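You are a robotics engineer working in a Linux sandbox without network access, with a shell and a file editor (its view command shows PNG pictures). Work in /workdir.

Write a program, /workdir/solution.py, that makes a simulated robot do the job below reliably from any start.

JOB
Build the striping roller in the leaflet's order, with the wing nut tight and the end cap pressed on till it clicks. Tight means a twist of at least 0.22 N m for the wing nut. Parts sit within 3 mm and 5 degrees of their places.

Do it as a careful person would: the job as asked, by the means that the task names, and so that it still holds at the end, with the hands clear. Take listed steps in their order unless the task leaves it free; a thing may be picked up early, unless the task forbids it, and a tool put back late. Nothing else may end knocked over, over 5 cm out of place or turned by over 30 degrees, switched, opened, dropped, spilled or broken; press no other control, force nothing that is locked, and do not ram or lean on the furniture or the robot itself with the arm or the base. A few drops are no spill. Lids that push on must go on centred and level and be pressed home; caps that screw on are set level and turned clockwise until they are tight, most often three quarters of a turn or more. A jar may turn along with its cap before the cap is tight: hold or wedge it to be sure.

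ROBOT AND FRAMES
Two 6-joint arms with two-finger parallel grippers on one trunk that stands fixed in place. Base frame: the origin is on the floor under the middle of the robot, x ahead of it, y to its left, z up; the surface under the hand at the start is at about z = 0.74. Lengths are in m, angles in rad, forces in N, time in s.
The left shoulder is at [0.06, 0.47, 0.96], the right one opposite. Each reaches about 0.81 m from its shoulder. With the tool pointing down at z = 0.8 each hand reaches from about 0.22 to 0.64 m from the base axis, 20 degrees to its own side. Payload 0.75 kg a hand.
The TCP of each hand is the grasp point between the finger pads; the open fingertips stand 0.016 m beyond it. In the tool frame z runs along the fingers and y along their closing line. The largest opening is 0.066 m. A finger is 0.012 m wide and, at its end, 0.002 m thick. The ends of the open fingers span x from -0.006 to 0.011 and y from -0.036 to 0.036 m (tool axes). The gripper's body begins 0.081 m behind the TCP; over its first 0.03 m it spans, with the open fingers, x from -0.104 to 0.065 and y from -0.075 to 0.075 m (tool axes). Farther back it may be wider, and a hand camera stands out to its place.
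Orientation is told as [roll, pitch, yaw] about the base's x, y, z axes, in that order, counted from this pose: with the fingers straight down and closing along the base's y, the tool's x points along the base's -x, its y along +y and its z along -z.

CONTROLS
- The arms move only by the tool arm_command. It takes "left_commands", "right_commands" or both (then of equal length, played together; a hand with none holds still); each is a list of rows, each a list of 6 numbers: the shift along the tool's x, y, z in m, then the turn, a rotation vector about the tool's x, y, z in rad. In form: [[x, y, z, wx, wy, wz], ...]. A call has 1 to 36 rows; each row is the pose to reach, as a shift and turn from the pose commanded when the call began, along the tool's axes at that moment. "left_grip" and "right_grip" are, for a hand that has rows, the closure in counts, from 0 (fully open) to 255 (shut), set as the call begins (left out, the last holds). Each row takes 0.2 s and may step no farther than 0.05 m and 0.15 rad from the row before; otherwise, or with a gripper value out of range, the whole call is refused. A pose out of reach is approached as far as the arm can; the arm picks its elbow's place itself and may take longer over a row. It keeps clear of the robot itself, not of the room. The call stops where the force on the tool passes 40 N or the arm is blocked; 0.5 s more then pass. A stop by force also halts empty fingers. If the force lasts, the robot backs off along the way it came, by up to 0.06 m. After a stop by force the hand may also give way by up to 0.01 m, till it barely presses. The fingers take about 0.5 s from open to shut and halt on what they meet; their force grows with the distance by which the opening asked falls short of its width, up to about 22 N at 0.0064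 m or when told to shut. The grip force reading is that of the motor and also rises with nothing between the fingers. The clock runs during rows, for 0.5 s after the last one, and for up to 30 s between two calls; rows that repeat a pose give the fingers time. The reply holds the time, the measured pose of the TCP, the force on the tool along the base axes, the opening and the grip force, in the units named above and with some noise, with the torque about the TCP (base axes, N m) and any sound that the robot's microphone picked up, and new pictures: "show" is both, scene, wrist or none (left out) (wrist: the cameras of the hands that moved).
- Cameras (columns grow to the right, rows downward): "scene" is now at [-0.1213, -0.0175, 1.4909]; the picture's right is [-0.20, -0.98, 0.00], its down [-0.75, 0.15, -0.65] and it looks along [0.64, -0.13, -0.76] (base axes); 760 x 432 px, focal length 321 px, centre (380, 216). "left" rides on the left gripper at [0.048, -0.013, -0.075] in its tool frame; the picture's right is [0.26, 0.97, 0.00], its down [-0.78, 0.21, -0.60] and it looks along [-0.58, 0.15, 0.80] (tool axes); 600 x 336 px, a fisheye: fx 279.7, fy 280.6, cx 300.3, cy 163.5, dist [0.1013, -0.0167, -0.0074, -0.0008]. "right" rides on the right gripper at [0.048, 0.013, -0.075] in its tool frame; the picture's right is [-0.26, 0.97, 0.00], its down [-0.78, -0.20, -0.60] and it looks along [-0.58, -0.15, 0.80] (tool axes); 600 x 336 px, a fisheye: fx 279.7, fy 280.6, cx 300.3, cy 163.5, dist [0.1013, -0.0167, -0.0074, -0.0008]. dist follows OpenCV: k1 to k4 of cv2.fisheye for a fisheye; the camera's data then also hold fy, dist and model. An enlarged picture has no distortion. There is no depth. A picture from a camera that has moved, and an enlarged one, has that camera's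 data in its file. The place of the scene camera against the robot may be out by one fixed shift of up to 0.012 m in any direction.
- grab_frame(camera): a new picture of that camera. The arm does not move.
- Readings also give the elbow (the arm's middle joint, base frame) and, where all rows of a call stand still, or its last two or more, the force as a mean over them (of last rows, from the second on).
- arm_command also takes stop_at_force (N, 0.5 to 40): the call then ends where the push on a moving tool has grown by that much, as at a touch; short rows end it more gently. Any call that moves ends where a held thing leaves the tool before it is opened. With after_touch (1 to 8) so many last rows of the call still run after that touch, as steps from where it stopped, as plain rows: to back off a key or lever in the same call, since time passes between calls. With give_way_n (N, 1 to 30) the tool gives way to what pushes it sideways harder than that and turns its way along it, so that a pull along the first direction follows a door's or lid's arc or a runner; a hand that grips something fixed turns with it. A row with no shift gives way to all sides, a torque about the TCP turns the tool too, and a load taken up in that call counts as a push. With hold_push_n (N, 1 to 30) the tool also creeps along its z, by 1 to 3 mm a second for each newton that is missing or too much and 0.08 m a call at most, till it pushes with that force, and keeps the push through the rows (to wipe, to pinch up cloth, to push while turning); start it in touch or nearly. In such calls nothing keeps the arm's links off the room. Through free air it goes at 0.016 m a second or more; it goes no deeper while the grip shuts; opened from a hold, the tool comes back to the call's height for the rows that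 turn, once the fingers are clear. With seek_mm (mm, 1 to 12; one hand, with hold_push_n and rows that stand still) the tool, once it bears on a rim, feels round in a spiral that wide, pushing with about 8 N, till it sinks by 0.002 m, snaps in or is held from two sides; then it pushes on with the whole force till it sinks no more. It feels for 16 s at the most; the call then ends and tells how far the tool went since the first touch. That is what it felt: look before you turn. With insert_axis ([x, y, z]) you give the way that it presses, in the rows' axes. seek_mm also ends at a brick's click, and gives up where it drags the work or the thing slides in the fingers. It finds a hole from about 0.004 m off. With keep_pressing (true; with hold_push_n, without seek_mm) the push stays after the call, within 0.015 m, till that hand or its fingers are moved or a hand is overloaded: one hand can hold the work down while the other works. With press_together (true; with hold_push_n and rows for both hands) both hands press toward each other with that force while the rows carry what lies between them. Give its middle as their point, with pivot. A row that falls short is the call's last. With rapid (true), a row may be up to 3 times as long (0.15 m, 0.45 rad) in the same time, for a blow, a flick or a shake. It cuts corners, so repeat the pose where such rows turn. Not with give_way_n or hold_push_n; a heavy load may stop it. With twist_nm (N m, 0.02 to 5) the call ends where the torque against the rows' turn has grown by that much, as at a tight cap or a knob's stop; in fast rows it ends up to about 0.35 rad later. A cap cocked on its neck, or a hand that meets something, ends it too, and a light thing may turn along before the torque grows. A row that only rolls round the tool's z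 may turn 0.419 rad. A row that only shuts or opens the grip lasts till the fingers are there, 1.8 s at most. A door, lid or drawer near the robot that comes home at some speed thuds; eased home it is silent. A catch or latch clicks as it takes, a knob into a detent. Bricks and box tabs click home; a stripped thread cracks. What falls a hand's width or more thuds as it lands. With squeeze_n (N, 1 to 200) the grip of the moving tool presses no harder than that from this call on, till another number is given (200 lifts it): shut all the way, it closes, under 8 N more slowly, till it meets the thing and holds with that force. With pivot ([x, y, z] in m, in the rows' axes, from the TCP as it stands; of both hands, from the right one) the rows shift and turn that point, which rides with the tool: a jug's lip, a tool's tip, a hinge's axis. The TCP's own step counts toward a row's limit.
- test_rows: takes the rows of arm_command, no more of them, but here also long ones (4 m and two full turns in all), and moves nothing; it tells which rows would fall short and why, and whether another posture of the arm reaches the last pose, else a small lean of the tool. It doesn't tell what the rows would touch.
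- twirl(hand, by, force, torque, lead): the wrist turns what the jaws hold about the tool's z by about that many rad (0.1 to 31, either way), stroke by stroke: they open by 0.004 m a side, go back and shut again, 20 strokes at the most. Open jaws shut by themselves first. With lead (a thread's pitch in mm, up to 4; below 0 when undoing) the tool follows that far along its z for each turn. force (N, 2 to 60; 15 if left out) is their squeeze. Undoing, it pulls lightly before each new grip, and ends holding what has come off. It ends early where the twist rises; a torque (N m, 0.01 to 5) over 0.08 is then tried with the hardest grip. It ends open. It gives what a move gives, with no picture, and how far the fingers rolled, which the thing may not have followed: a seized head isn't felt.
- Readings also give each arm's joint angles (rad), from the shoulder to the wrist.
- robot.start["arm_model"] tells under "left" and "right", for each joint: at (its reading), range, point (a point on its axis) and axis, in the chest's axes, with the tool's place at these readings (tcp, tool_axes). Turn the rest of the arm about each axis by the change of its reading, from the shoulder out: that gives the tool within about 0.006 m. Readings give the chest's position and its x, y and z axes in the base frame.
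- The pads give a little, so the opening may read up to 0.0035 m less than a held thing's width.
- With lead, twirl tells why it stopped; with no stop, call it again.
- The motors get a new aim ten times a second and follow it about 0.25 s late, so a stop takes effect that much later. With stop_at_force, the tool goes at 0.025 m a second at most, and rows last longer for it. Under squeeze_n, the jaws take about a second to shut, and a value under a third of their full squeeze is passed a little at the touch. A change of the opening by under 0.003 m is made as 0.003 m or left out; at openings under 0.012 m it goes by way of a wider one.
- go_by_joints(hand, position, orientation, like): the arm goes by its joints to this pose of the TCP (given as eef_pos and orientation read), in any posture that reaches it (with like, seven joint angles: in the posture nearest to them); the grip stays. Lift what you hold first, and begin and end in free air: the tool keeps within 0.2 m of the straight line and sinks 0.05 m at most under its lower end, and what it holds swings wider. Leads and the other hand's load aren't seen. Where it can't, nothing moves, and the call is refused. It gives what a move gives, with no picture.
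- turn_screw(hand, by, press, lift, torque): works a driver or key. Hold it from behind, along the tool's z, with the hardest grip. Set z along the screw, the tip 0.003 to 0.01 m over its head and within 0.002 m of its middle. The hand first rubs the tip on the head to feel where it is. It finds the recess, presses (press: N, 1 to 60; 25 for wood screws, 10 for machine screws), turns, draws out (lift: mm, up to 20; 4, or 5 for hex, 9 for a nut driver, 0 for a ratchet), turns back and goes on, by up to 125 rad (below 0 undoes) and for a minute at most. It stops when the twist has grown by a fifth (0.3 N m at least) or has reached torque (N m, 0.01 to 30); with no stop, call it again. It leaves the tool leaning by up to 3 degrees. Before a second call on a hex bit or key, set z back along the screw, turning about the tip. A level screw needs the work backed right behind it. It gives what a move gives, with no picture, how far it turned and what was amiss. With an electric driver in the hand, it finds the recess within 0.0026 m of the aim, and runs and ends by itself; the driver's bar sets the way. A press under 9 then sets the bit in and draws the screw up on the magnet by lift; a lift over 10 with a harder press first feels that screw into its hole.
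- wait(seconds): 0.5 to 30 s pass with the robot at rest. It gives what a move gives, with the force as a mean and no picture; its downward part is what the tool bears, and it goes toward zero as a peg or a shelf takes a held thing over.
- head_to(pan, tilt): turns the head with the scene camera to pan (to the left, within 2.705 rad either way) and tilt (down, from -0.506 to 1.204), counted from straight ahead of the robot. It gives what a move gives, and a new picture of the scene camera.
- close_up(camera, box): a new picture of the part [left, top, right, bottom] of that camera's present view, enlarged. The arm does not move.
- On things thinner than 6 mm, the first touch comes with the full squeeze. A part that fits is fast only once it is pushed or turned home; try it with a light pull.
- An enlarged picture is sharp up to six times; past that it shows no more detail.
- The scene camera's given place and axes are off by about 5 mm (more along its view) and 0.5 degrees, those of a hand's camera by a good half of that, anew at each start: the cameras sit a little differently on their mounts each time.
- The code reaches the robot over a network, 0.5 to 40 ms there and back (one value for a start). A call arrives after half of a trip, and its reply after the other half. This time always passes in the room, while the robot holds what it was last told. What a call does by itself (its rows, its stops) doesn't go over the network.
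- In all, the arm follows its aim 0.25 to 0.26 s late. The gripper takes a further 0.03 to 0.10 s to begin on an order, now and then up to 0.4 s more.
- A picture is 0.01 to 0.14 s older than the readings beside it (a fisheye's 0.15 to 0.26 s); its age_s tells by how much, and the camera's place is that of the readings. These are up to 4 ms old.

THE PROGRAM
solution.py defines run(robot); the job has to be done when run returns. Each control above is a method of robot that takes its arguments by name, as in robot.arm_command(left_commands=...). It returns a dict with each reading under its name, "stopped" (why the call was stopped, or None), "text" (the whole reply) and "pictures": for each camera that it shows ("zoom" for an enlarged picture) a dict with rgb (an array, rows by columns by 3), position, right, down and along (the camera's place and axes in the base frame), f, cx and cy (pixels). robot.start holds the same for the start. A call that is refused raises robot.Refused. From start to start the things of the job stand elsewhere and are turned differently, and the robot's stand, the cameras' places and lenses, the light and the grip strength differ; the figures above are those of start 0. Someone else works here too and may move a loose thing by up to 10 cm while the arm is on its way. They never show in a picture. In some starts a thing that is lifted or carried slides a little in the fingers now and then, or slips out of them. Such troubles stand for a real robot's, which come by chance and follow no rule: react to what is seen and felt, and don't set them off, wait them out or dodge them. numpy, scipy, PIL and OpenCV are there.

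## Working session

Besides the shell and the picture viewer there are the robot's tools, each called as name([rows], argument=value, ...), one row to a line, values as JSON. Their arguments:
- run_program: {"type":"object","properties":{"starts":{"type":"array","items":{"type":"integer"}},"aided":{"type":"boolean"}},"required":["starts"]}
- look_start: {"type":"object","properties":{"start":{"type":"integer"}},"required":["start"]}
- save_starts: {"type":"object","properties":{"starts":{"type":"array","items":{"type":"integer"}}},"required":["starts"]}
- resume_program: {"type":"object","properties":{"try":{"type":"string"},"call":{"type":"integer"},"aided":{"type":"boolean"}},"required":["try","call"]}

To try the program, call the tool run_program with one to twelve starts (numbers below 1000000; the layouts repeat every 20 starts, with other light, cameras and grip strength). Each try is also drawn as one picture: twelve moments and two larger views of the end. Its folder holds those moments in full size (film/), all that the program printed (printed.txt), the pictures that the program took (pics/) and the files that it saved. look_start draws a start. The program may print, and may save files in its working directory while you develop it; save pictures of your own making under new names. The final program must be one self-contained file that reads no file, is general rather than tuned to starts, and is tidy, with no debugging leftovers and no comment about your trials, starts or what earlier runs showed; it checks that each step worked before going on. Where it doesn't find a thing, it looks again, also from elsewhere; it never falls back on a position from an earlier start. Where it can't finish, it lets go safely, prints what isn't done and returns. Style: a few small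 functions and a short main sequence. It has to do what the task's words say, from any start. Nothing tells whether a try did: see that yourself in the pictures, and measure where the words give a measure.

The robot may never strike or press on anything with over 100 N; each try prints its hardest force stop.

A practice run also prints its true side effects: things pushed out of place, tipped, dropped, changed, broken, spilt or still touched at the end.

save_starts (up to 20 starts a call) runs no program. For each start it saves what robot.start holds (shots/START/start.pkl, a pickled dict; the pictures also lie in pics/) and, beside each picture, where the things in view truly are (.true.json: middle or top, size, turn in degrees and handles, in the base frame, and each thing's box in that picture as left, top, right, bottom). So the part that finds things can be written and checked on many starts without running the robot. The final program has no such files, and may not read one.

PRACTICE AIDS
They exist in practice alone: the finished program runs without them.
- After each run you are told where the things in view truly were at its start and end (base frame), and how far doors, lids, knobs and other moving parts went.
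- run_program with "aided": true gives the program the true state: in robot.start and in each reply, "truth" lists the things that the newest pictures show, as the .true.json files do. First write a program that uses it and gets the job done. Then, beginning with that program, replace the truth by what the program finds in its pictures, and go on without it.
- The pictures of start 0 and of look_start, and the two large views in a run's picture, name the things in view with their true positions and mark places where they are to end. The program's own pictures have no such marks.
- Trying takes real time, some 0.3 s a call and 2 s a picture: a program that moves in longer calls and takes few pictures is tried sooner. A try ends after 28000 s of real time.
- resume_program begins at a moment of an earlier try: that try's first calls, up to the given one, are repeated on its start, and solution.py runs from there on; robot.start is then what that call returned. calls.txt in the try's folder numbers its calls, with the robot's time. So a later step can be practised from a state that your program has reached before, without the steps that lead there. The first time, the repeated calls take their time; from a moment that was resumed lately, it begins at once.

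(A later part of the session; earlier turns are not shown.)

View /workdir/v/m0.png

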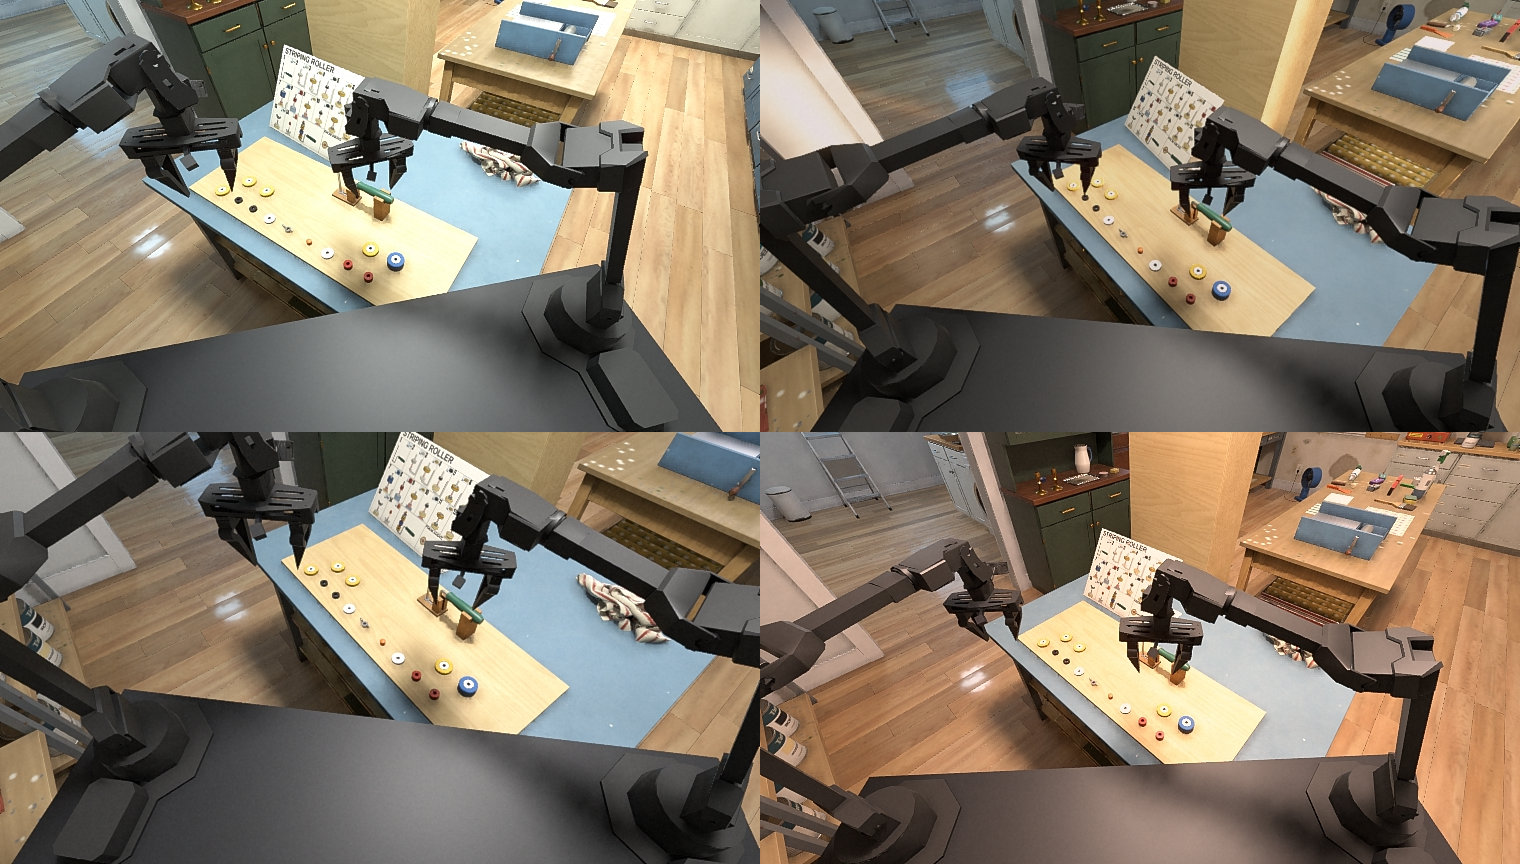

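View /workdir/v/m4.png

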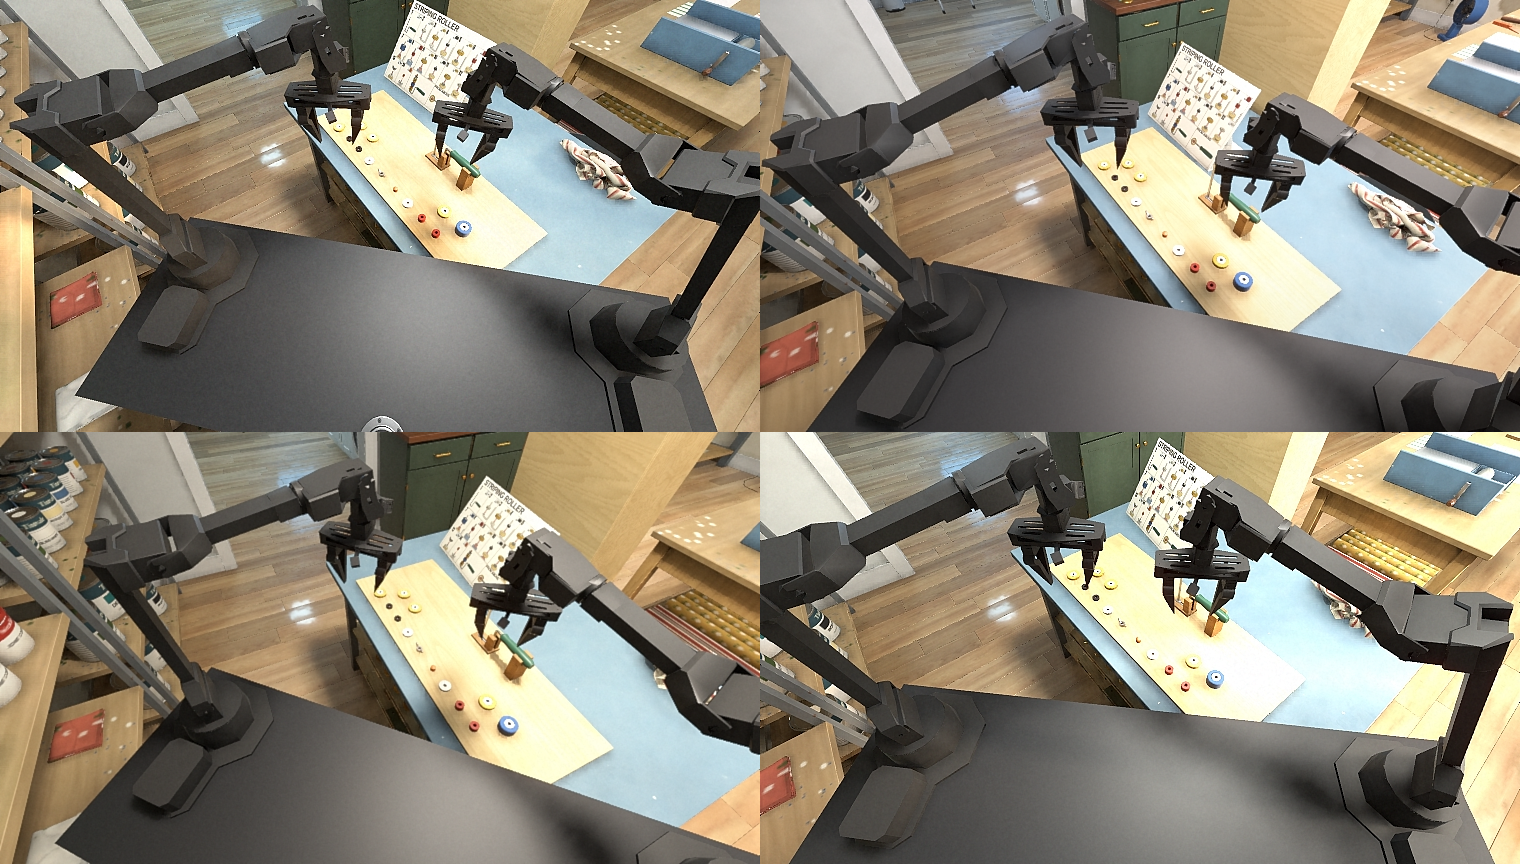

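```bash
cd /workdir; cat > /tmp/m.py <<'E'
import json
for i in range(20):
    T={}
    for c in ['scene','left','right']:
        for t in json.load(open(f'shots/{i}/pics/000_{c}.true.json'))['things']:
            T[(t['name'],tuple(t['centre']))]=t
    print(i,' '.join(f"{''.join(w[0] for w in k[0].split())}({k[1][0]:.3f},{k[1][1]:.3f},{t['yaw']:.0f})" for k,t in sorted(T.items()) if not k[0].startswith('roller')))
E
python3 /tmp/m.py
cat > solution.py <<'E'
import numpy as np, cv2
from scipy.spatial.transform import Rotation as Rot
def save(n,p): cv2.imwrite(n+'.png',p['rgb'][:,:,::-1])
def run(robot):
    r=robot.go_by_joints(hand='right',position=[0.30,-0.30,1.05],orientation=[0,0,0])
    print(r['text'])
    r=robot.go_by_joints(hand='left',position=[0.30,0.42,1.05],orientation=[0,0,0])
    print(r['text'])
    r=robot.head_to(pan=0.0,tilt=0.65)
    print(r['text'])
    p=r['pictures']['scene']
    def proj(X):
        d=np.array(X)-p['position']; z=d@p['along']
        return p['cx']+p['f']*(d@p['right'])/z, p['cy']+p['f']*(d@p['down'])/z
    u,v=proj([0.80,0.04,0.88])
    for du,dv,w in [(0,0,110),(-25,-25,36),(25,-25,36),(-25,25,36),(25,25,36)]:
        r=robot.close_up(camera='scene',box=[u+du-w,v+dv-w,u+du+w,v+dv+w])
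        print(r['text'], {k:(x if k!='rgb' else x.shape) for k,x in r['pictures']['zoom'].items()})
    u,v=proj([0.56,-0.07,0.84])
    r=robot.close_up(camera='scene',box=[u-60,v-45,u+60,v+45])
    u,v=proj([0.45,0.09,0.76])
    r=robot.close_up(camera='scene',box=[u-60,v-45,u+60,v+45])
E
```

```text
0 ec(0.431,0.071,-135) ed(0.385,0.025,-135) ed(0.541,0.181,-135) ls(0.290,-0.071,-135) ls(0.336,-0.025,-135) nfr(0.375,-0.092,-135) nfr(0.658,0.191,-135) nfr(0.689,0.329,-135) nfr(0.714,0.248,-135) ss(0.590,0.230,-135) ss(0.636,0.276,-135) wfr(0.318,-0.148,-135) wn(0.488,0.127,-135)
1 ec(0.431,0.071,-135) ed(0.385,0.025,-135) ed(0.541,0.181,-135) ls(0.290,-0.071,-135) ls(0.336,-0.025,-135) nfr(0.375,-0.092,-135) nfr(0.658,0.191,-135) nfr(0.689,0.329,-135) nfr(0.714,0.248,-135) ss(0.590,0.230,-135) ss(0.636,0.276,-135) wfr(0.318,-0.148,-135) wn(0.488,0.127,-135)
2 ec(0.431,0.071,-135) ed(0.385,0.025,-135) ed(0.541,0.180,-135) ls(0.290,-0.071,-135) ls(0.336,-0.025,-135) nfr(0.375,-0.092,-135) nfr(0.658,0.191,-135) nfr(0.689,0.329,-135) nfr(0.714,0.247,-135) ss(0.590,0.230,-135) ss(0.636,0.276,-135) wfr(0.318,-0.148,-135) wn(0.488,0.127,-135)
3 ec(0.431,0.071,-135) ed(0.385,0.025,-135) ed(0.541,0.181,-135) ls(0.290,-0.071,-135) ls(0.336,-0.025,-135) nfr(0.375,-0.092,-135) nfr(0.658,0.191,-135) nfr(0.689,0.329,-135) nfr(0.714,0.248,-135) ss(0.590,0.230,-135) ss(0.636,0.276,-135) wfr(0.318,-0.148,-135) wn(0.488,0.127,-135)
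4 ec(0.431,0.071,-135) ed(0.385,0.025,-135) ed(0.541,0.181,-135) ls(0.290,-0.071,-135) ls(0.336,-0.025,-135) nfr(0.375,-0.092,-135) nfr(0.658,0.191,-135) nfr(0.689,0.329,-135) nfr(0.714,0.248,-135) ss(0.590,0.230,-135) ss(0.636,0.276,-135) wfr(0.318,-0.148,-135) wn(0.488,0.127,-135)
5 ec(0.431,0.071,-135) ed(0.385,0.025,-135) ed(0.541,0.181,-135) ls(0.290,-0.071,-135) ls(0.336,-0.025,-135) nfr(0.375,-0.092,-135) nfr(0.658,0.191,-135) nfr(0.689,0.329,-135) nfr(0.714,0.248,-135) ss(0.590,0.230,-135) ss(0.636,0.276,-135) wfr(0.318,-0.148,-135) wn(0.488,0.127,-135)
6 ec(0.431,0.071,-135) ed(0.385,0.025,-135) ed(0.541,0.180,-135) ls(0.290,-0.071,-135) ls(0.336,-0.025,-135) nfr(0.375,-0.092,-135) nfr(0.658,0.191,-135) nfr(0.689,0.329,-135) nfr(0.714,0.247,-135) ss(0.590,0.230,-135) ss(0.636,0.276,-135) wfr(0.318,-0.148,-135) wn(0.488,0.127,-135)
7 ec(0.431,0.071,-135) ed(0.385,0.025,-135) ed(0.541,0.181,-135) ls(0.290,-0.071,-135) ls(0.336,-0.025,-135) nfr(0.375,-0.092,-135) nfr(0.658,0.191,-135) nfr(0.689,0.329,-135) nfr(0.714,0.248,-135) ss(0.590,0.230,-135) ss(0.636,0.276,-135) wfr(0.318,-0.148,-135) wn(0.488,0.127,-135)
8 ec(0.431,0.071,-135) ed(0.385,0.025,-135) ed(0.541,0.181,-135) ls(0.290,-0.071,-135) ls(0.336,-0.025,-135) nfr(0.375,-0.092,-135) nfr(0.658,0.191,-135) nfr(0.689,0.329,-135) nfr(0.714,0.248,-135) ss(0.590,0.230,-135) ss(0.636,0.276,-135) wfr(0.318,-0.148,-135) wn(0.488,0.127,-135)
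9 ec(0.431,0.071,-135) ed(0.385,0.025,-135) ed(0.541,0.181,-135) ls(0.290,-0.071,-135) ls(0.336,-0.025,-135) nfr(0.375,-0.092,-135) nfr(0.658,0.191,-135) nfr(0.689,0.329,-135) nfr(0.714,0.248,-135) ss(0.590,0.230,-135) ss(0.636,0.276,-135) wfr(0.318,-0.148,-135) wn(0.488,0.127,-135)
10 ec(0.431,0.071,-135) ed(0.385,0.025,-135) ed(0.541,0.180,-135) ls(0.290,-0.071,-135) ls(0.336,-0.025,-135) nfr(0.375,-0.092,-135) nfr(0.658,0.191,-135) nfr(0.689,0.329,-135) nfr(0.714,0.247,-135) ss(0.590,0.230,-135) ss(0.636,0.276,-135) wfr(0.318,-0.148,-135) wn(0.488,0.127,-135)
11 ed(0.385,0.025,-135) ed(0.541,0.181,-135) ls(0.290,-0.071,-135) ls(0.336,-0.025,-135) nfr(0.375,-0.092,-135) nfr(0.658,0.191,-135) nfr(0.689,0.329,-135) nfr(0.714,0.248,-135) ss(0.590,0.230,-135) ss(0.636,0.276,-135) wfr(0.318,-0.148,-135) wn(0.488,0.127,-135)
12 ec(0.431,0.071,-135) ed(0.385,0.025,-135) ed(0.541,0.180,-135) ls(0.290,-0.071,-135) ls(0.336,-0.025,-135) nfr(0.375,-0.092,-135) nfr(0.658,0.191,-135) nfr(0.689,0.329,-135) nfr(0.714,0.247,-135) ss(0.590,0.230,-135) ss(0.636,0.276,-135) wfr(0.318,-0.148,-135) wn(0.488,0.127,-135)
13 ec(0.431,0.071,-135) ed(0.385,0.025,-135) ed(0.541,0.181,-135) ls(0.290,-0.071,-135) ls(0.336,-0.025,-135) nfr(0.375,-0.092,-135) nfr(0.658,0.191,-135) nfr(0.689,0.329,-135) nfr(0.714,0.248,-135) ss(0.590,0.230,-135) ss(0.636,0.276,-135) wfr(0.318,-0.148,-135) wn(0.488,0.127,-135)
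14 ec(0.431,0.071,-135) ed(0.385,0.025,-135) ed(0.541,0.180,-135) ls(0.290,-0.071,-135) ls(0.336,-0.025,-135) nfr(0.375,-0.092,-135) nfr(0.658,0.191,-135) nfr(0.689,0.329,-135) nfr(0.714,0.247,-135) ss(0.590,0.230,-135) ss(0.636,0.276,-135) wfr(0.318,-0.148,-135) wn(0.488,0.127,-135)
15 ec(0.431,0.071,-135) ed(0.385,0.025,-135) ed(0.541,0.181,-135) ls(0.290,-0.071,-135) ls(0.336,-0.025,-135) nfr(0.375,-0.092,-135) nfr(0.658,0.191,-135) nfr(0.689,0.329,-135) nfr(0.714,0.248,-135) ss(0.590,0.230,-135) ss(0.636,0.276,-135) wfr(0.318,-0.148,-135) wn(0.488,0.127,-135)
16 ec(0.431,0.071,-135) ed(0.385,0.025,-135) ed(0.541,0.180,-135) ls(0.290,-0.071,-135) ls(0.336,-0.025,-135) nfr(0.375,-0.092,-135) nfr(0.658,0.191,-135) nfr(0.689,0.329,-135) nfr(0.714,0.247,-135) ss(0.590,0.230,-135) ss(0.636,0.276,-135) wfr(0.318,-0.148,-135) wn(0.488,0.127,-135)
17 ec(0.431,0.071,-135) ed(0.385,0.025,-135) ed(0.541,0.181,-135) ls(0.290,-0.071,-135) ls(0.336,-0.025,-135) nfr(0.375,-0.092,-135) nfr(0.658,0.191,-135) nfr(0.689,0.329,-135) nfr(0.714,0.248,-135) ss(0.590,0.230,-135) ss(0.636,0.276,-135) wfr(0.318,-0.148,-135) wn(0.488,0.127,-135)
18 ec(0.431,0.071,-135) ed(0.385,0.025,-135) ed(0.541,0.180,-135) ls(0.290,-0.071,-135) ls(0.336,-0.025,-135) nfr(0.375,-0.092,-135) nfr(0.658,0.191,-135) nfr(0.689,0.329,-135) nfr(0.714,0.247,-135) ss(0.590,0.230,-135) ss(0.636,0.276,-135) wfr(0.318,-0.148,-135) wn(0.488,0.127,-135)
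19 ec(0.431,0.071,-135) ed(0.385,0.025,-135) ed(0.541,0.181,-135) ls(0.290,-0.071,-135) ls(0.336,-0.025,-135) nfr(0.375,-0.092,-135) nfr(0.658,0.191,-135) nfr(0.689,0.329,-135) nfr(0.714,0.248,-135) ss(0.590,0.230,-135) ss(0.636,0.276,-135) wfr(0.318,-0.148,-135) wn(0.488,0.127,-135)
```

run_program(starts=[0], aided=true)

```text
start 0: the program ran to its end; ended at 4 s after 10 calls; force stops 0; side effects: none; picture: runs/002_start0/film.png
truly, at the start (base frame, m): end disc middle [0.541, 0.181, 0.756], turned -135.0 degrees; narrow foam ring middle [0.658, 0.191, 0.757], turned -135.0 degrees; short spacer middle [0.59, 0.23, 0.756], turned -135.0 degrees; narrow foam ring middle [0.714, 0.248, 0.757], turned -135.0 degrees; long spacer middle [0.336, -0.025, 0.76], turned -135.0 degrees; wide foam ring middle [0.318, -0.148, 0.765], turned -135.0 degrees; long spacer middle [0.29, -0.071, 0.76], turned -135.0 degrees; narrow foam ring middle [0.375, -0.092, 0.757], turned -135.0 degrees; short spacer middle [0.636, 0.276, 0.756], turned -135.0 degrees; narrow foam ring middle [0.689, 0.329, 0.757], turned -135.0 degrees; end disc middle [0.385, 0.025, 0.756], turned -135.0 degrees; wing nut middle [0.488, 0.127, 0.76], turned -135.0 degrees; end cap middle [0.431, 0.071, 0.76], turned -135.0 degrees; roller frame middle [0.541, -0.102, 0.84], turned -135.0 degrees; roller parts board middle [0.544, 0.021, 0.789], turned -135.0 degrees
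truly, at the end (base frame, m): end disc middle [0.541, 0.181, 0.756], turned -135.0 degrees; narrow foam ring middle [0.658, 0.191, 0.757], turned -135.0 degrees; short spacer middle [0.59, 0.23, 0.756], turned -135.0 degrees; narrow foam ring middle [0.714, 0.248, 0.757], turned -135.0 degrees; long spacer middle [0.336, -0.025, 0.76], turned -135.0 degrees; wide foam ring middle [0.318, -0.148, 0.765], turned -135.0 degrees; long spacer middle [0.29, -0.071, 0.76], turned -135.0 degrees; narrow foam ring middle [0.375, -0.092, 0.757], turned -135.0 degrees; short spacer middle [0.636, 0.276, 0.756], turned -135.0 degrees; narrow foam ring middle [0.689, 0.329, 0.757], turned -135.0 degrees; end disc middle [0.385, 0.025, 0.756], turned -135.0 degrees; wing nut middle [0.488, 0.127, 0.76], turned -135.0 degrees; end cap middle [0.431, 0.071, 0.76], turned -135.0 degrees; roller frame middle [0.541, -0.102, 0.84], turned -135.0 degrees
 [0.0, 1.0, 0.0], [0.0, 0.0, 1.0]]
head pan, tilt: [-0.201, 0.866]
clock: 4.2
left_eef_pos: [0.3005, 0.4184, 1.046]
left_orientation: [0.007, 0.021, -0.002]
left_contact_force: [5.7, -1.6, 3.6]
left_wrist_torque: [-0.01, 0.2, -0.01]
left_gripper_width: 0.0659
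left_gripper_force: 0.0
left_joint angles: [0.213, -0.358, 0.0, 1.983, -0.002, 1.539, 0.211]
left_elbow: [0.0119, 0.4799, 1.262]
right_eef_pos: [0.3002, -0.2989, 1.0442]
right_orientation: [-0.012, 0.019, 0.0]
right_contact_force: [4.3, 4.7, 1.8]
right_wrist_torque: [-0.03, 0.16, -0.02]
right_gripper_width: 0.0659
right_gripper_force: 0.1
right_joint angles: [0.618, -0.194, 0.0, 1.838, 0.002, 1.52, 0.616]
right_elbow: [0.061, -0.4699, 1.266]
chest position: [-0.0, -0.0, 0.9602]
chest axes: [[1.0, 0.0, 0.0], [0.0, 1.0, 0.0], [0.0, 0.0, 1.0]]
head pan, tilt: [0.0, 0.651]
1.96 times; it has an f, cx and cy of its own {'position': array([-1.079e-01, -1.000e-04,  1.511e+00]), 'right': array([-8.e-04, -1.e+00,  0.e+00]), 'down': array([-6.059e-01,  5.000e-04, -7.955e-01]), 'along': array([ 7.955e-01, -6.000e-04, -6.059e-01]), 'f': 629.5, 'cx': 403.4, 'cy': 243.5, 'age_s': 0.047, 'rgb': (432, 760, 3)}
6.00 times; it has an f, cx and cy of its own {'position': array([-1.079e-01, -1.000e-04,  1.511e+00]), 'right': array([-8.e-04, -1.e+00,  0.e+00]), 'down': array([-6.059e-01,  5.000e-04, -7.956e-01]), 'along': array([ 7.956e-01, -6.000e-04, -6.059e-01]), 'f': 1923.4, 'cx': 601.4, 'cy': 450.0, 'age_s': 0.044, 'rgb': (432, 760, 3)}
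6.00 times; it has an f, cx and cy of its own {'position': array([-1.079e-01, -1.000e-04,  1.511e+00]), 'right': array([-8.e-04, -1.e+00,  0.e+00]), 'down': array([-6.059e-01,  5.000e-04, -7.956e-01]), 'along': array([ 7.956e-01, -6.000e-04, -6.059e-01]), 'f': 1923.4, 'cx': 301.4, 'cy': 450.0, 'age_s': 0.031, 'rgb': (432, 760, 3)}
6.00 times; it has an f, cx and cy of its own {'position': array([-1.079e-01, -1.000e-04,  1.511e+00]), 'right': array([-7.e-04, -1.e+00,  0.e+00]), 'down': array([-6.059e-01,  5.000e-04, -7.956e-01]), 'along': array([ 7.956e-01, -6.000e-04, -6.059e-01]), 'f': 1923.4, 'cx': 601.4, 'cy': 150.0, 'age_s': 0.028, 'rgb': (432, 760, 3)}
6.00 times; it has an f, cx and cy of its own {'position': array([-1.079e-01, -1.000e-04,  1.511e+00]), 'right': array([-7.e-04, -1.e+00,  0.e+00]), 'down': array([-6.058e-01,  4.000e-04, -7.956e-01]), 'along': array([ 7.956e-01, -6.000e-04, -6.058e-01]), 'f': 1923.4, 'cx': 301.4, 'cy': 150.0, 'age_s': 0.048, 'rgb': (432, 760, 3)}
```

```bash
cd /workdir; ls -R runs | head -60; cat runs/002_start0/calls.txt
```

```text
runs:
002_start0

runs/002_start0:
calls.txt
film
film.png
pics
printed.txt
solution.py

runs/002_start0/film:
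00_0s.png
01_0s.png
02_0s.png
03_4s.png
04_4s.png
05_4s.png
06_4s.png
07_4s.png
08_4s.png
09_4s.png
10_4s.png
11_4s.png

runs/002_start0/pics:
000_left.json
000_left.png
000_right.json
000_right.png
000_scene.json
000_scene.png
003_scene.json
003_scene.png
004_zoom.json
004_zoom.png
005_zoom.json
005_zoom.png
006_zoom.json
006_zoom.png
007_zoom.json
007_zoom.png
008_zoom.json
008_zoom.png
009_zoom.json
009_zoom.png
010_zoom.json
010_zoom.png
1 1.5 s go_by_joints
2 3.1 s go_by_joints
3 4.2 s head_to
4 4.3 s close_up
5 4.3 s close_up
6 4.3 s close_up
7 4.3 s close_up
8 4.4 s close_up
9 4.4 s close_up
10 4.4 s close_up
```

View /workdir/runs/002_start0/pics/004_zoom.png

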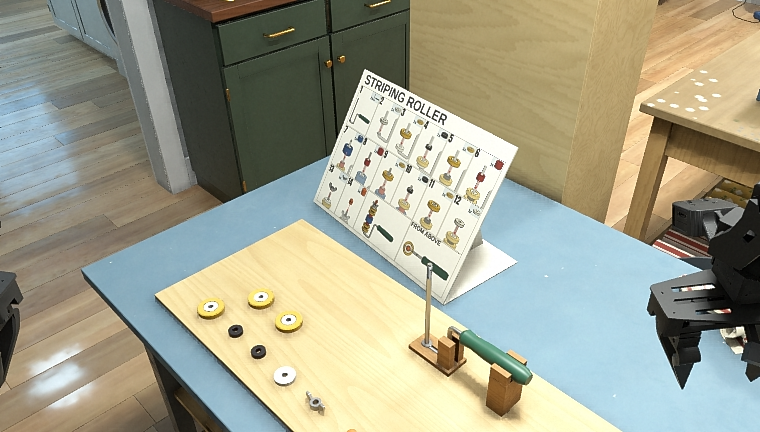

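View /workdir/runs/002_start0/pics/005_zoom.png

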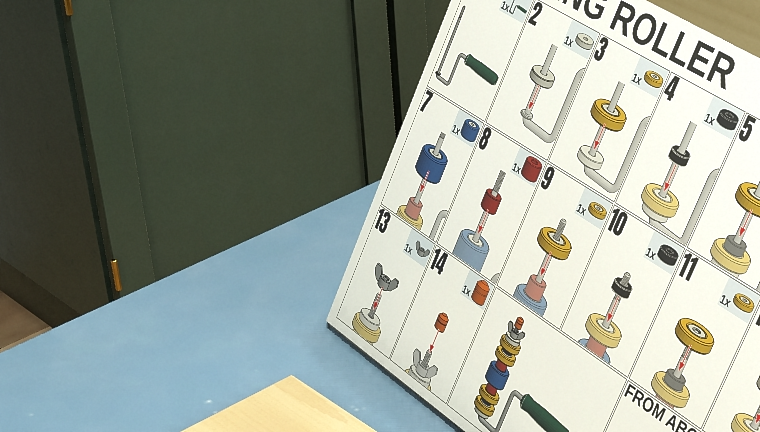

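View /workdir/runs/002_start0/pics/009_zoom.png

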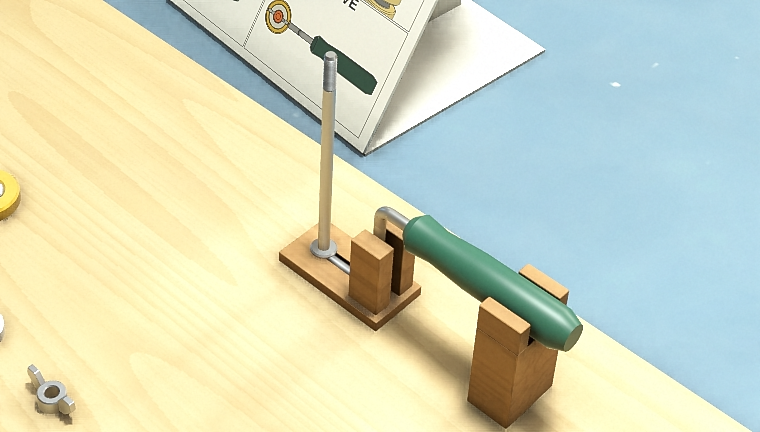

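View /workdir/runs/002_start0/pics/010_zoom.png

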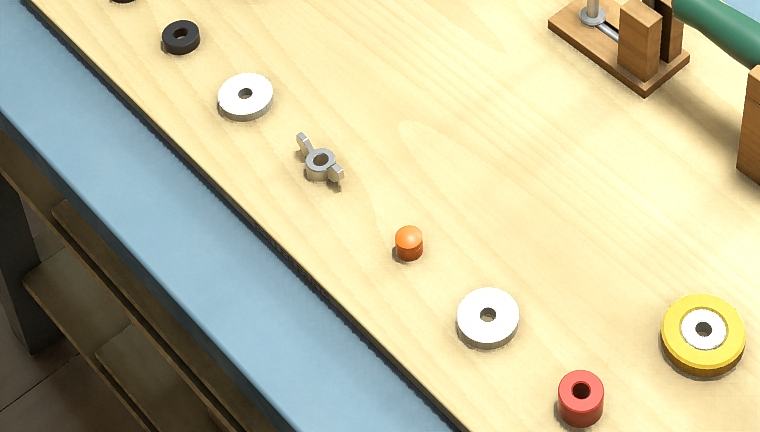

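View /workdir/runs/002_start0/film.png

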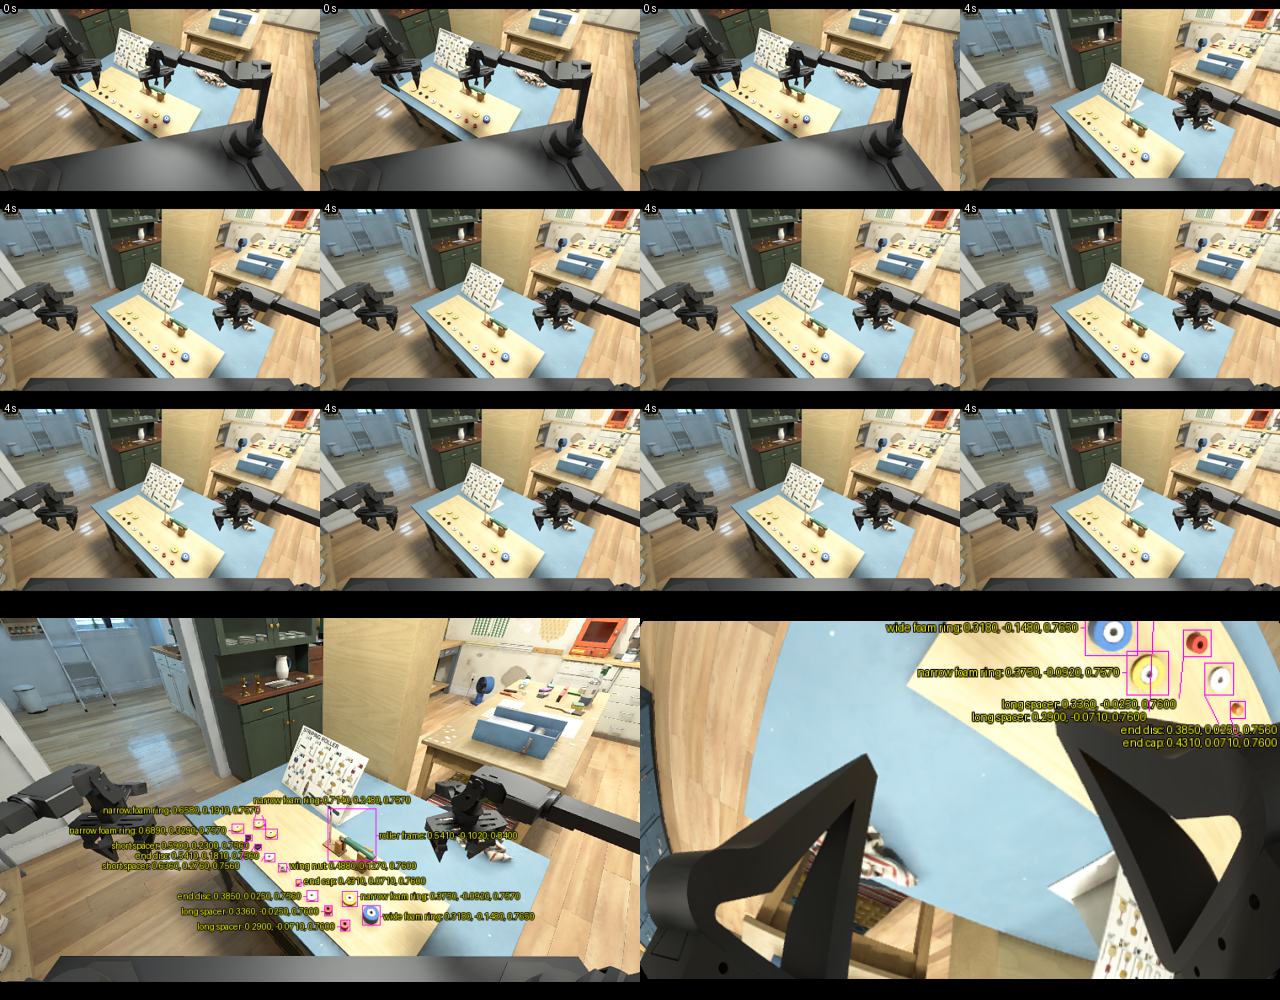

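```bash
cd /workdir; cat > solution.py <<'E'
import numpy as np, cv2
def run(robot):
    r=robot.go_by_joints(hand='right',position=[0.30,-0.30,1.05],orientation=[0,0,0])
    r=robot.go_by_joints(hand='left',position=[0.30,0.42,1.05],orientation=[0,0,0])
    r=robot.head_to(pan=0.0,tilt=0.75)
    p=r['pictures']['scene']
    def proj(X):
        d=np.array(X)-p['position']; z=d@p['along']
        return p['cx']+p['f']*(d@p['right'])/z, p['cy']+p['f']*(d@p['down'])/z
    u,v=proj([0.80,0.04,0.88])
    r=robot.close_up(camera='scene',box=[u-80,v-65,u+80,v+40])
    u,v=proj([0.5,0.06,0.76])
    r=robot.close_up(camera='scene',box=[u-150,v-90,u+150,v+90])
E
python3 - <<'E'
import cv2,numpy as np
ims=[cv2.imread(f'/workdir/runs/002_start0/pics/00{i}_zoom.png') for i in (5,6)]
cv2.imwrite('/workdir/v/a.png',cv2.resize(np.hstack([ims[0][:,320:],ims[1][:,300:]]),None,fx=1.7,fy=1.7,interpolation=cv2.INTER_CUBIC))
E
```

```text
(no output)
```

run_program(starts=[1,2,3,4,5,6])

```text
start 1: the program ran to its end; ended at 4 s after 5 calls; force stops 0; side effects: none; picture: runs/003_start1/film.png
truly, at the start (base frame, m): end disc middle [0.541, 0.181, 0.756], turned -135.0 degrees; narrow foam ring middle [0.658, 0.191, 0.757], turned -135.0 degrees; short spacer middle [0.59, 0.23, 0.756], turned -135.0 degrees; narrow foam ring middle [0.714, 0.248, 0.757], turned -135.0 degrees; long spacer middle [0.336, -0.025, 0.76], turned -135.0 degrees; wide foam ring middle [0.318, -0.148, 0.765], turned -135.0 degrees; long spacer middle [0.29, -0.071, 0.76], turned -135.0 degrees; narrow foam ring middle [0.375, -0.092, 0.757], turned -135.0 degrees; short spacer middle [0.636, 0.276, 0.756], turned -135.0 degrees; narrow foam ring middle [0.689, 0.329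, 0.757], turned -135.0 degrees; end disc middle [0.385, 0.025, 0.756], turned -135.0 degrees; wing nut middle [0.488, 0.127, 0.76], turned -135.0 degrees; end cap middle [0.431, 0.071, 0.76], turned -135.0 degrees; roller frame middle [0.541, -0.102, 0.84], turned -135.0 degrees; roller parts board middle [0.544, 0.021, 0.789], turned -135.0 degrees
truly, at the end (base frame, m): end disc middle [0.541, 0.181, 0.756], turned -135.0 degrees; narrow foam ring middle [0.658, 0.191, 0.757], turned -135.0 degrees; short spacer middle [0.59, 0.23, 0.756], turned -135.0 degrees; narrow foam ring middle [0.714, 0.248, 0.757], turned -135.0 degrees; long spacer middle [0.336, -0.025, 0.76], turned -135.0 degrees; wide foam ring middle [0.318, -0.148, 0.765], turned -135.0 degrees; long spacer middle [0.29, -0.071, 0.76], turned -135.0 degrees; narrow foam ring middle [0.375, -0.092, 0.757], turned -135.0 degrees; short spacer middle [0.636, 0.276, 0.756], turned -135.0 degrees; narrow foam ring middle [0.689, 0.329, 0.757], turned -135.0 degrees; end disc middle [0.385, 0.025, 0.756], turned -135.0 degrees; wing nut middle [0.488, 0.127, 0.76], turned -135.0 degrees; end cap middle [0.431, 0.071, 0.76], turned -135.0 degrees; roller frame middle [0.541, -0.102, 0.84], turned -135.0 degrees

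start 2: the program ran to its end; ended at 4 s after 5 calls; force stops 0; side effects: none; picture: runs/003_start2/film.png
truly, at the start (base frame, m): end disc middle [0.541, 0.18, 0.756], turned -135.0 degrees; narrow foam ring middle [0.658, 0.191, 0.757], turned -135.0 degrees; short spacer middle [0.59, 0.23, 0.756], turned -135.0 degrees; narrow foam ring middle [0.714, 0.247, 0.757], turned -135.0 degrees; long spacer middle [0.336, -0.025, 0.76], turned -135.0 degrees; wide foam ring middle [0.318, -0.148, 0.765], turned -135.0 degrees; long spacer middle [0.29, -0.071, 0.76], turned -135.0 degrees; narrow foam ring middle [0.375, -0.092, 0.757], turned -135.0 degrees; short spacer middle [0.636, 0.276, 0.756], turned -135.0 degrees; narrow foam ring middle [0.689, 0.329, 0.757], turned -135.0 degrees; end disc middle [0.385, 0.025, 0.756], turned -135.0 degrees; wing nut middle [0.488, 0.127, 0.76], turned -135.0 degrees; end cap middle [0.431, 0.071, 0.76], turned -135.0 degrees; roller frame middle [0.541, -0.103, 0.84], turned -135.0 degrees; roller parts board middle [0.544, 0.021, 0.789], turned -135.0 degrees
truly, at the end (base frame, m): end disc middle [0.541, 0.18, 0.756], turned -135.0 degrees; narrow foam ring middle [0.658, 0.191, 0.757], turned -135.0 degrees; short spacer middle [0.59, 0.23, 0.756], turned -135.0 degrees; narrow foam ring middle [0.714, 0.247, 0.757], turned -135.0 degrees; long spacer middle [0.336, -0.025, 0.76], turned -135.0 degrees; wide foam ring middle [0.318, -0.148, 0.765], turned -135.0 degrees; long spacer middle [0.29, -0.071, 0.76], turned -135.0 degrees; narrow foam ring middle [0.375, -0.092, 0.757], turned -135.0 degrees; short spacer middle [0.636, 0.276, 0.756], turned -135.0 degrees; narrow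 foam ring middle [0.689, 0.329, 0.757], turned -135.0 degrees; end disc middle [0.385, 0.025, 0.756], turned -135.0 degrees; wing nut middle [0.488, 0.127, 0.76], turned -135.0 degrees; end cap middle [0.431, 0.071, 0.76], turned -135.0 degrees; roller frame middle [0.541, -0.103, 0.84], turned -135.0 degrees

start 3: the program ran to its end; ended at 4 s after 5 calls; force stops 0; side effects: none; picture: runs/003_start3/film.png
truly, at the start (base frame, m): end disc middle [0.541, 0.181, 0.756], turned -135.0 degrees; narrow foam ring middle [0.658, 0.191, 0.757], turned -135.0 degrees; short spacer middle [0.59, 0.23, 0.756], turned -135.0 degrees; narrow foam ring middle [0.714, 0.248, 0.757], turned -135.0 degrees; long spacer middle [0.336, -0.025, 0.76], turned -135.0 degrees; wide foam ring middle [0.318, -0.148, 0.765], turned -135.0 degrees; long spacer middle [0.29, -0.071, 0.76], turned -135.0 degrees; narrow foam ring middle [0.375, -0.092, 0.757], turned -135.0 degrees; short spacer middle [0.636, 0.276, 0.756], turned -135.0 degrees; narrow foam ring middle [0.689, 0.329, 0.757], turned -135.0 degrees; end disc middle [0.385, 0.025, 0.756], turned -135.0 degrees; wing nut middle [0.488, 0.127, 0.76], turned -135.0 degrees; end cap middle [0.431, 0.071, 0.76], turned -135.0 degrees; roller frame middle [0.541, -0.102, 0.84], turned -135.0 degrees; roller parts board middle [0.544, 0.021, 0.789], turned -135.0 degrees
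truly, at the end (base frame, m): end disc middle [0.541, 0.181, 0.756], turned -135.0 degrees; narrow foam ring middle [0.658, 0.191, 0.757], turned -135.0 degrees; short spacer middle [0.59, 0.23, 0.756], turned -135.0 degrees; narrow foam ring middle [0.714, 0.248, 0.757], turned -135.0 degrees; long spacer middle [0.336, -0.025, 0.76], turned -135.0 degrees; wide foam ring middle [0.318, -0.148, 0.765], turned -135.0 degrees; long spacer middle [0.29, -0.071, 0.76], turned -135.0 degrees; narrow foam ring middle [0.375, -0.092, 0.757], turned -135.0 degrees; short spacer middle [0.636, 0.276, 0.756], turned -135.0 degrees; narrow foam ring middle [0.689, 0.329, 0.757], turned -135.0 degrees; end disc middle [0.385, 0.025, 0.756], turned -135.0 degrees; wing nut middle [0.488, 0.127, 0.76], turned -135.0 degrees; end cap middle [0.431, 0.071, 0.76], turned -135.0 degrees; roller frame middle [0.541, -0.102, 0.84], turned -135.0 degrees

start 4: the program ran to its end; ended at 5 s after 5 calls; force stops 0; side effects: none; picture: runs/003_start4/film.png
truly, at the start (base frame, m): end disc middle [0.541, 0.181, 0.756], turned -135.0 degrees; narrow foam ring middle [0.658, 0.191, 0.757], turned -135.0 degrees; short spacer middle [0.59, 0.23, 0.756], turned -135.0 degrees; narrow foam ring middle [0.714, 0.248, 0.757], turned -135.0 degrees; long spacer middle [0.336, -0.025, 0.76], turned -135.0 degrees; wide foam ring middle [0.318, -0.148, 0.765], turned -135.0 degrees; long spacer middle [0.29, -0.071, 0.76], turned -135.0 degrees; narrow foam ring middle [0.375, -0.092, 0.757], turned -135.0 degrees; short spacer middle [0.636, 0.276, 0.756], turned -135.0 degrees; narrow foam ring middle [0.689, 0.329, 0.757], turned -135.0 degrees; end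 disc middle [0.385, 0.025, 0.756], turned -135.0 degrees; wing nut middle [0.488, 0.127, 0.76], turned -135.0 degrees; end cap middle [0.431, 0.071, 0.76], turned -135.0 degrees; roller frame middle [0.541, -0.102, 0.84], turned -135.0 degrees; roller parts board middle [0.544, 0.021, 0.789], turned -135.0 degrees
truly, at the end (base frame, m): end disc middle [0.541, 0.181, 0.756], turned -135.0 degrees; narrow foam ring middle [0.658, 0.191, 0.757], turned -135.0 degrees; short spacer middle [0.59, 0.23, 0.756], turned -135.0 degrees; narrow foam ring middle [0.714, 0.248, 0.757], turned -135.0 degrees; long spacer middle [0.336, -0.025, 0.76], turned -135.0 degrees; wide foam ring middle [0.318, -0.148, 0.765], turned -135.0 degrees; long spacer middle [0.29, -0.071, 0.76], turned -135.0 degrees; narrow foam ring middle [0.375, -0.092, 0.757], turned -135.0 degrees; short spacer middle [0.636, 0.276, 0.756], turned -135.0 degrees; narrow foam ring middle [0.689, 0.329, 0.757], turned -135.0 degrees; end disc middle [0.385, 0.025, 0.756], turned -135.0 degrees; wing nut middle [0.488, 0.127, 0.76], turned -135.0 degrees; end cap middle [0.431, 0.071, 0.76], turned -135.0 degrees; roller frame middle [0.541, -0.102, 0.84], turned -135.0 degrees

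start 5: the program ran to its end; ended at 4 s after 5 calls; force stops 0; side effects: none; picture: runs/003_start5/film.png
truly, at the start (base frame, m): end disc middle [0.541, 0.181, 0.756], turned -135.0 degrees; narrow foam ring middle [0.658, 0.191, 0.757], turned -135.0 degrees; short spacer middle [0.59, 0.23, 0.756], turned -135.0 degrees; narrow foam ring middle [0.714, 0.248, 0.757], turned -135.0 degrees; long spacer middle [0.336, -0.025, 0.76], turned -135.0 degrees; wide foam ring middle [0.318, -0.148, 0.765], turned -135.0 degrees; long spacer middle [0.29, -0.071, 0.76], turned -135.0 degrees; narrow foam ring middle [0.375, -0.092, 0.757], turned -135.0 degrees; short spacer middle [0.636, 0.276, 0.756], turned -135.0 degrees; narrow foam ring middle [0.689, 0.329, 0.757], turned -135.0 degrees; end disc middle [0.385, 0.025, 0.756], turned -135.0 degrees; wing nut middle [0.488, 0.127, 0.76], turned -135.0 degrees; end cap middle [0.431, 0.071, 0.76], turned -135.0 degrees; roller frame middle [0.541, -0.102, 0.84], turned -135.0 degrees; roller parts board middle [0.544, 0.021, 0.789], turned -135.0 degrees
truly, at the end (base frame, m): end disc middle [0.541, 0.181, 0.756], turned -135.0 degrees; narrow foam ring middle [0.658, 0.191, 0.757], turned -135.0 degrees; short spacer middle [0.59, 0.23, 0.756], turned -135.0 degrees; narrow foam ring middle [0.714, 0.248, 0.757], turned -135.0 degrees; long spacer middle [0.336, -0.025, 0.76], turned -135.0 degrees; wide foam ring middle [0.318, -0.148, 0.765], turned -135.0 degrees; long spacer middle [0.29, -0.071, 0.76], turned -135.0 degrees; narrow foam ring middle [0.375, -0.092, 0.757], turned -135.0 degrees; short spacer middle [0.636, 0.276, 0.756], turned -135.0 degrees; narrow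 foam ring middle [0.689, 0.329, 0.757], turned -135.0 degrees; end disc middle [0.385, 0.025, 0.756], turned -135.0 degrees; wing nut middle [0.488, 0.127, 0.76], turned -135.0 degrees; end cap middle [0.431, 0.071, 0.76], turned -135.0 degrees; roller frame middle [0.541, -0.102, 0.84], turned -135.0 degrees

start 6: the program ran to its end; ended at 5 s after 5 calls; force stops 0; side effects: none; picture: runs/003_start6/film.png
truly, at the start (base frame, m): end disc middle [0.541, 0.18, 0.756], turned -135.0 degrees; narrow foam ring middle [0.658, 0.191, 0.757], turned -135.0 degrees; short spacer middle [0.59, 0.23, 0.756], turned -135.0 degrees; narrow foam ring middle [0.714, 0.247, 0.757], turned -135.0 degrees; long spacer middle [0.336, -0.025, 0.76], turned -135.0 degrees; wide foam ring middle [0.318, -0.148, 0.765], turned -135.0 degrees; long spacer middle [0.29, -0.071, 0.76], turned -135.0 degrees; narrow foam ring middle [0.375, -0.092, 0.757], turned -135.0 degrees; short spacer middle [0.636, 0.276, 0.756], turned -135.0 degrees; narrow foam ring middle [0.689, 0.329, 0.757], turned -135.0 degrees; end disc middle [0.385, 0.025, 0.756], turned -135.0 degrees; wing nut middle [0.488, 0.127, 0.76], turned -135.0 degrees; end cap middle [0.431, 0.071, 0.76], turned -135.0 degrees; roller frame middle [0.541, -0.103, 0.84], turned -135.0 degrees; roller parts board middle [0.544, 0.021, 0.789], turned -135.0 degrees
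truly, at the end (base frame, m): end disc middle [0.541, 0.18, 0.756], turned -135.0 degrees; narrow foam ring middle [0.658, 0.191, 0.757], turned -135.0 degrees; short spacer middle [0.59, 0.23, 0.756], turned -135.0 degrees; narrow foam ring middle [0.714, 0.247, 0.757], turned -135.0 degrees; long spacer middle [0.336, -0.025, 0.76], turned -135.0 degrees; wide foam ring middle [0.318, -0.148, 0.765], turned -135.0 degrees; long spacer middle [0.29, -0.071, 0.76], turned -135.0 degrees; narrow foam ring middle [0.375, -0.092, 0.757], turned -135.0 degrees; short spacer middle [0.636, 0.276, 0.756], turned -135.0 degrees; narrow foam ring middle [0.689, 0.329, 0.757], turned -135.0 degrees; end disc middle [0.385, 0.025, 0.756], turned -135.0 degrees; wing nut middle [0.488, 0.127, 0.76], turned -135.0 degrees; end cap middle [0.431, 0.071, 0.76], turned -135.0 degrees; roller frame middle [0.541, -0.103, 0.84], turned -135.0 degrees
```

```bash
cd /workdir; python3 - <<'E'
import cv2,numpy as np
ims=[cv2.imread(f'/workdir/runs/003_start{i}/pics/004_zoom.png')[:,130:630] for i in range(1,7)]
cv2.imwrite('/workdir/v/b.png',np.vstack([np.hstack(ims[:3]),np.hstack(ims[3:])]))
E
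```

```text
(no output)
```

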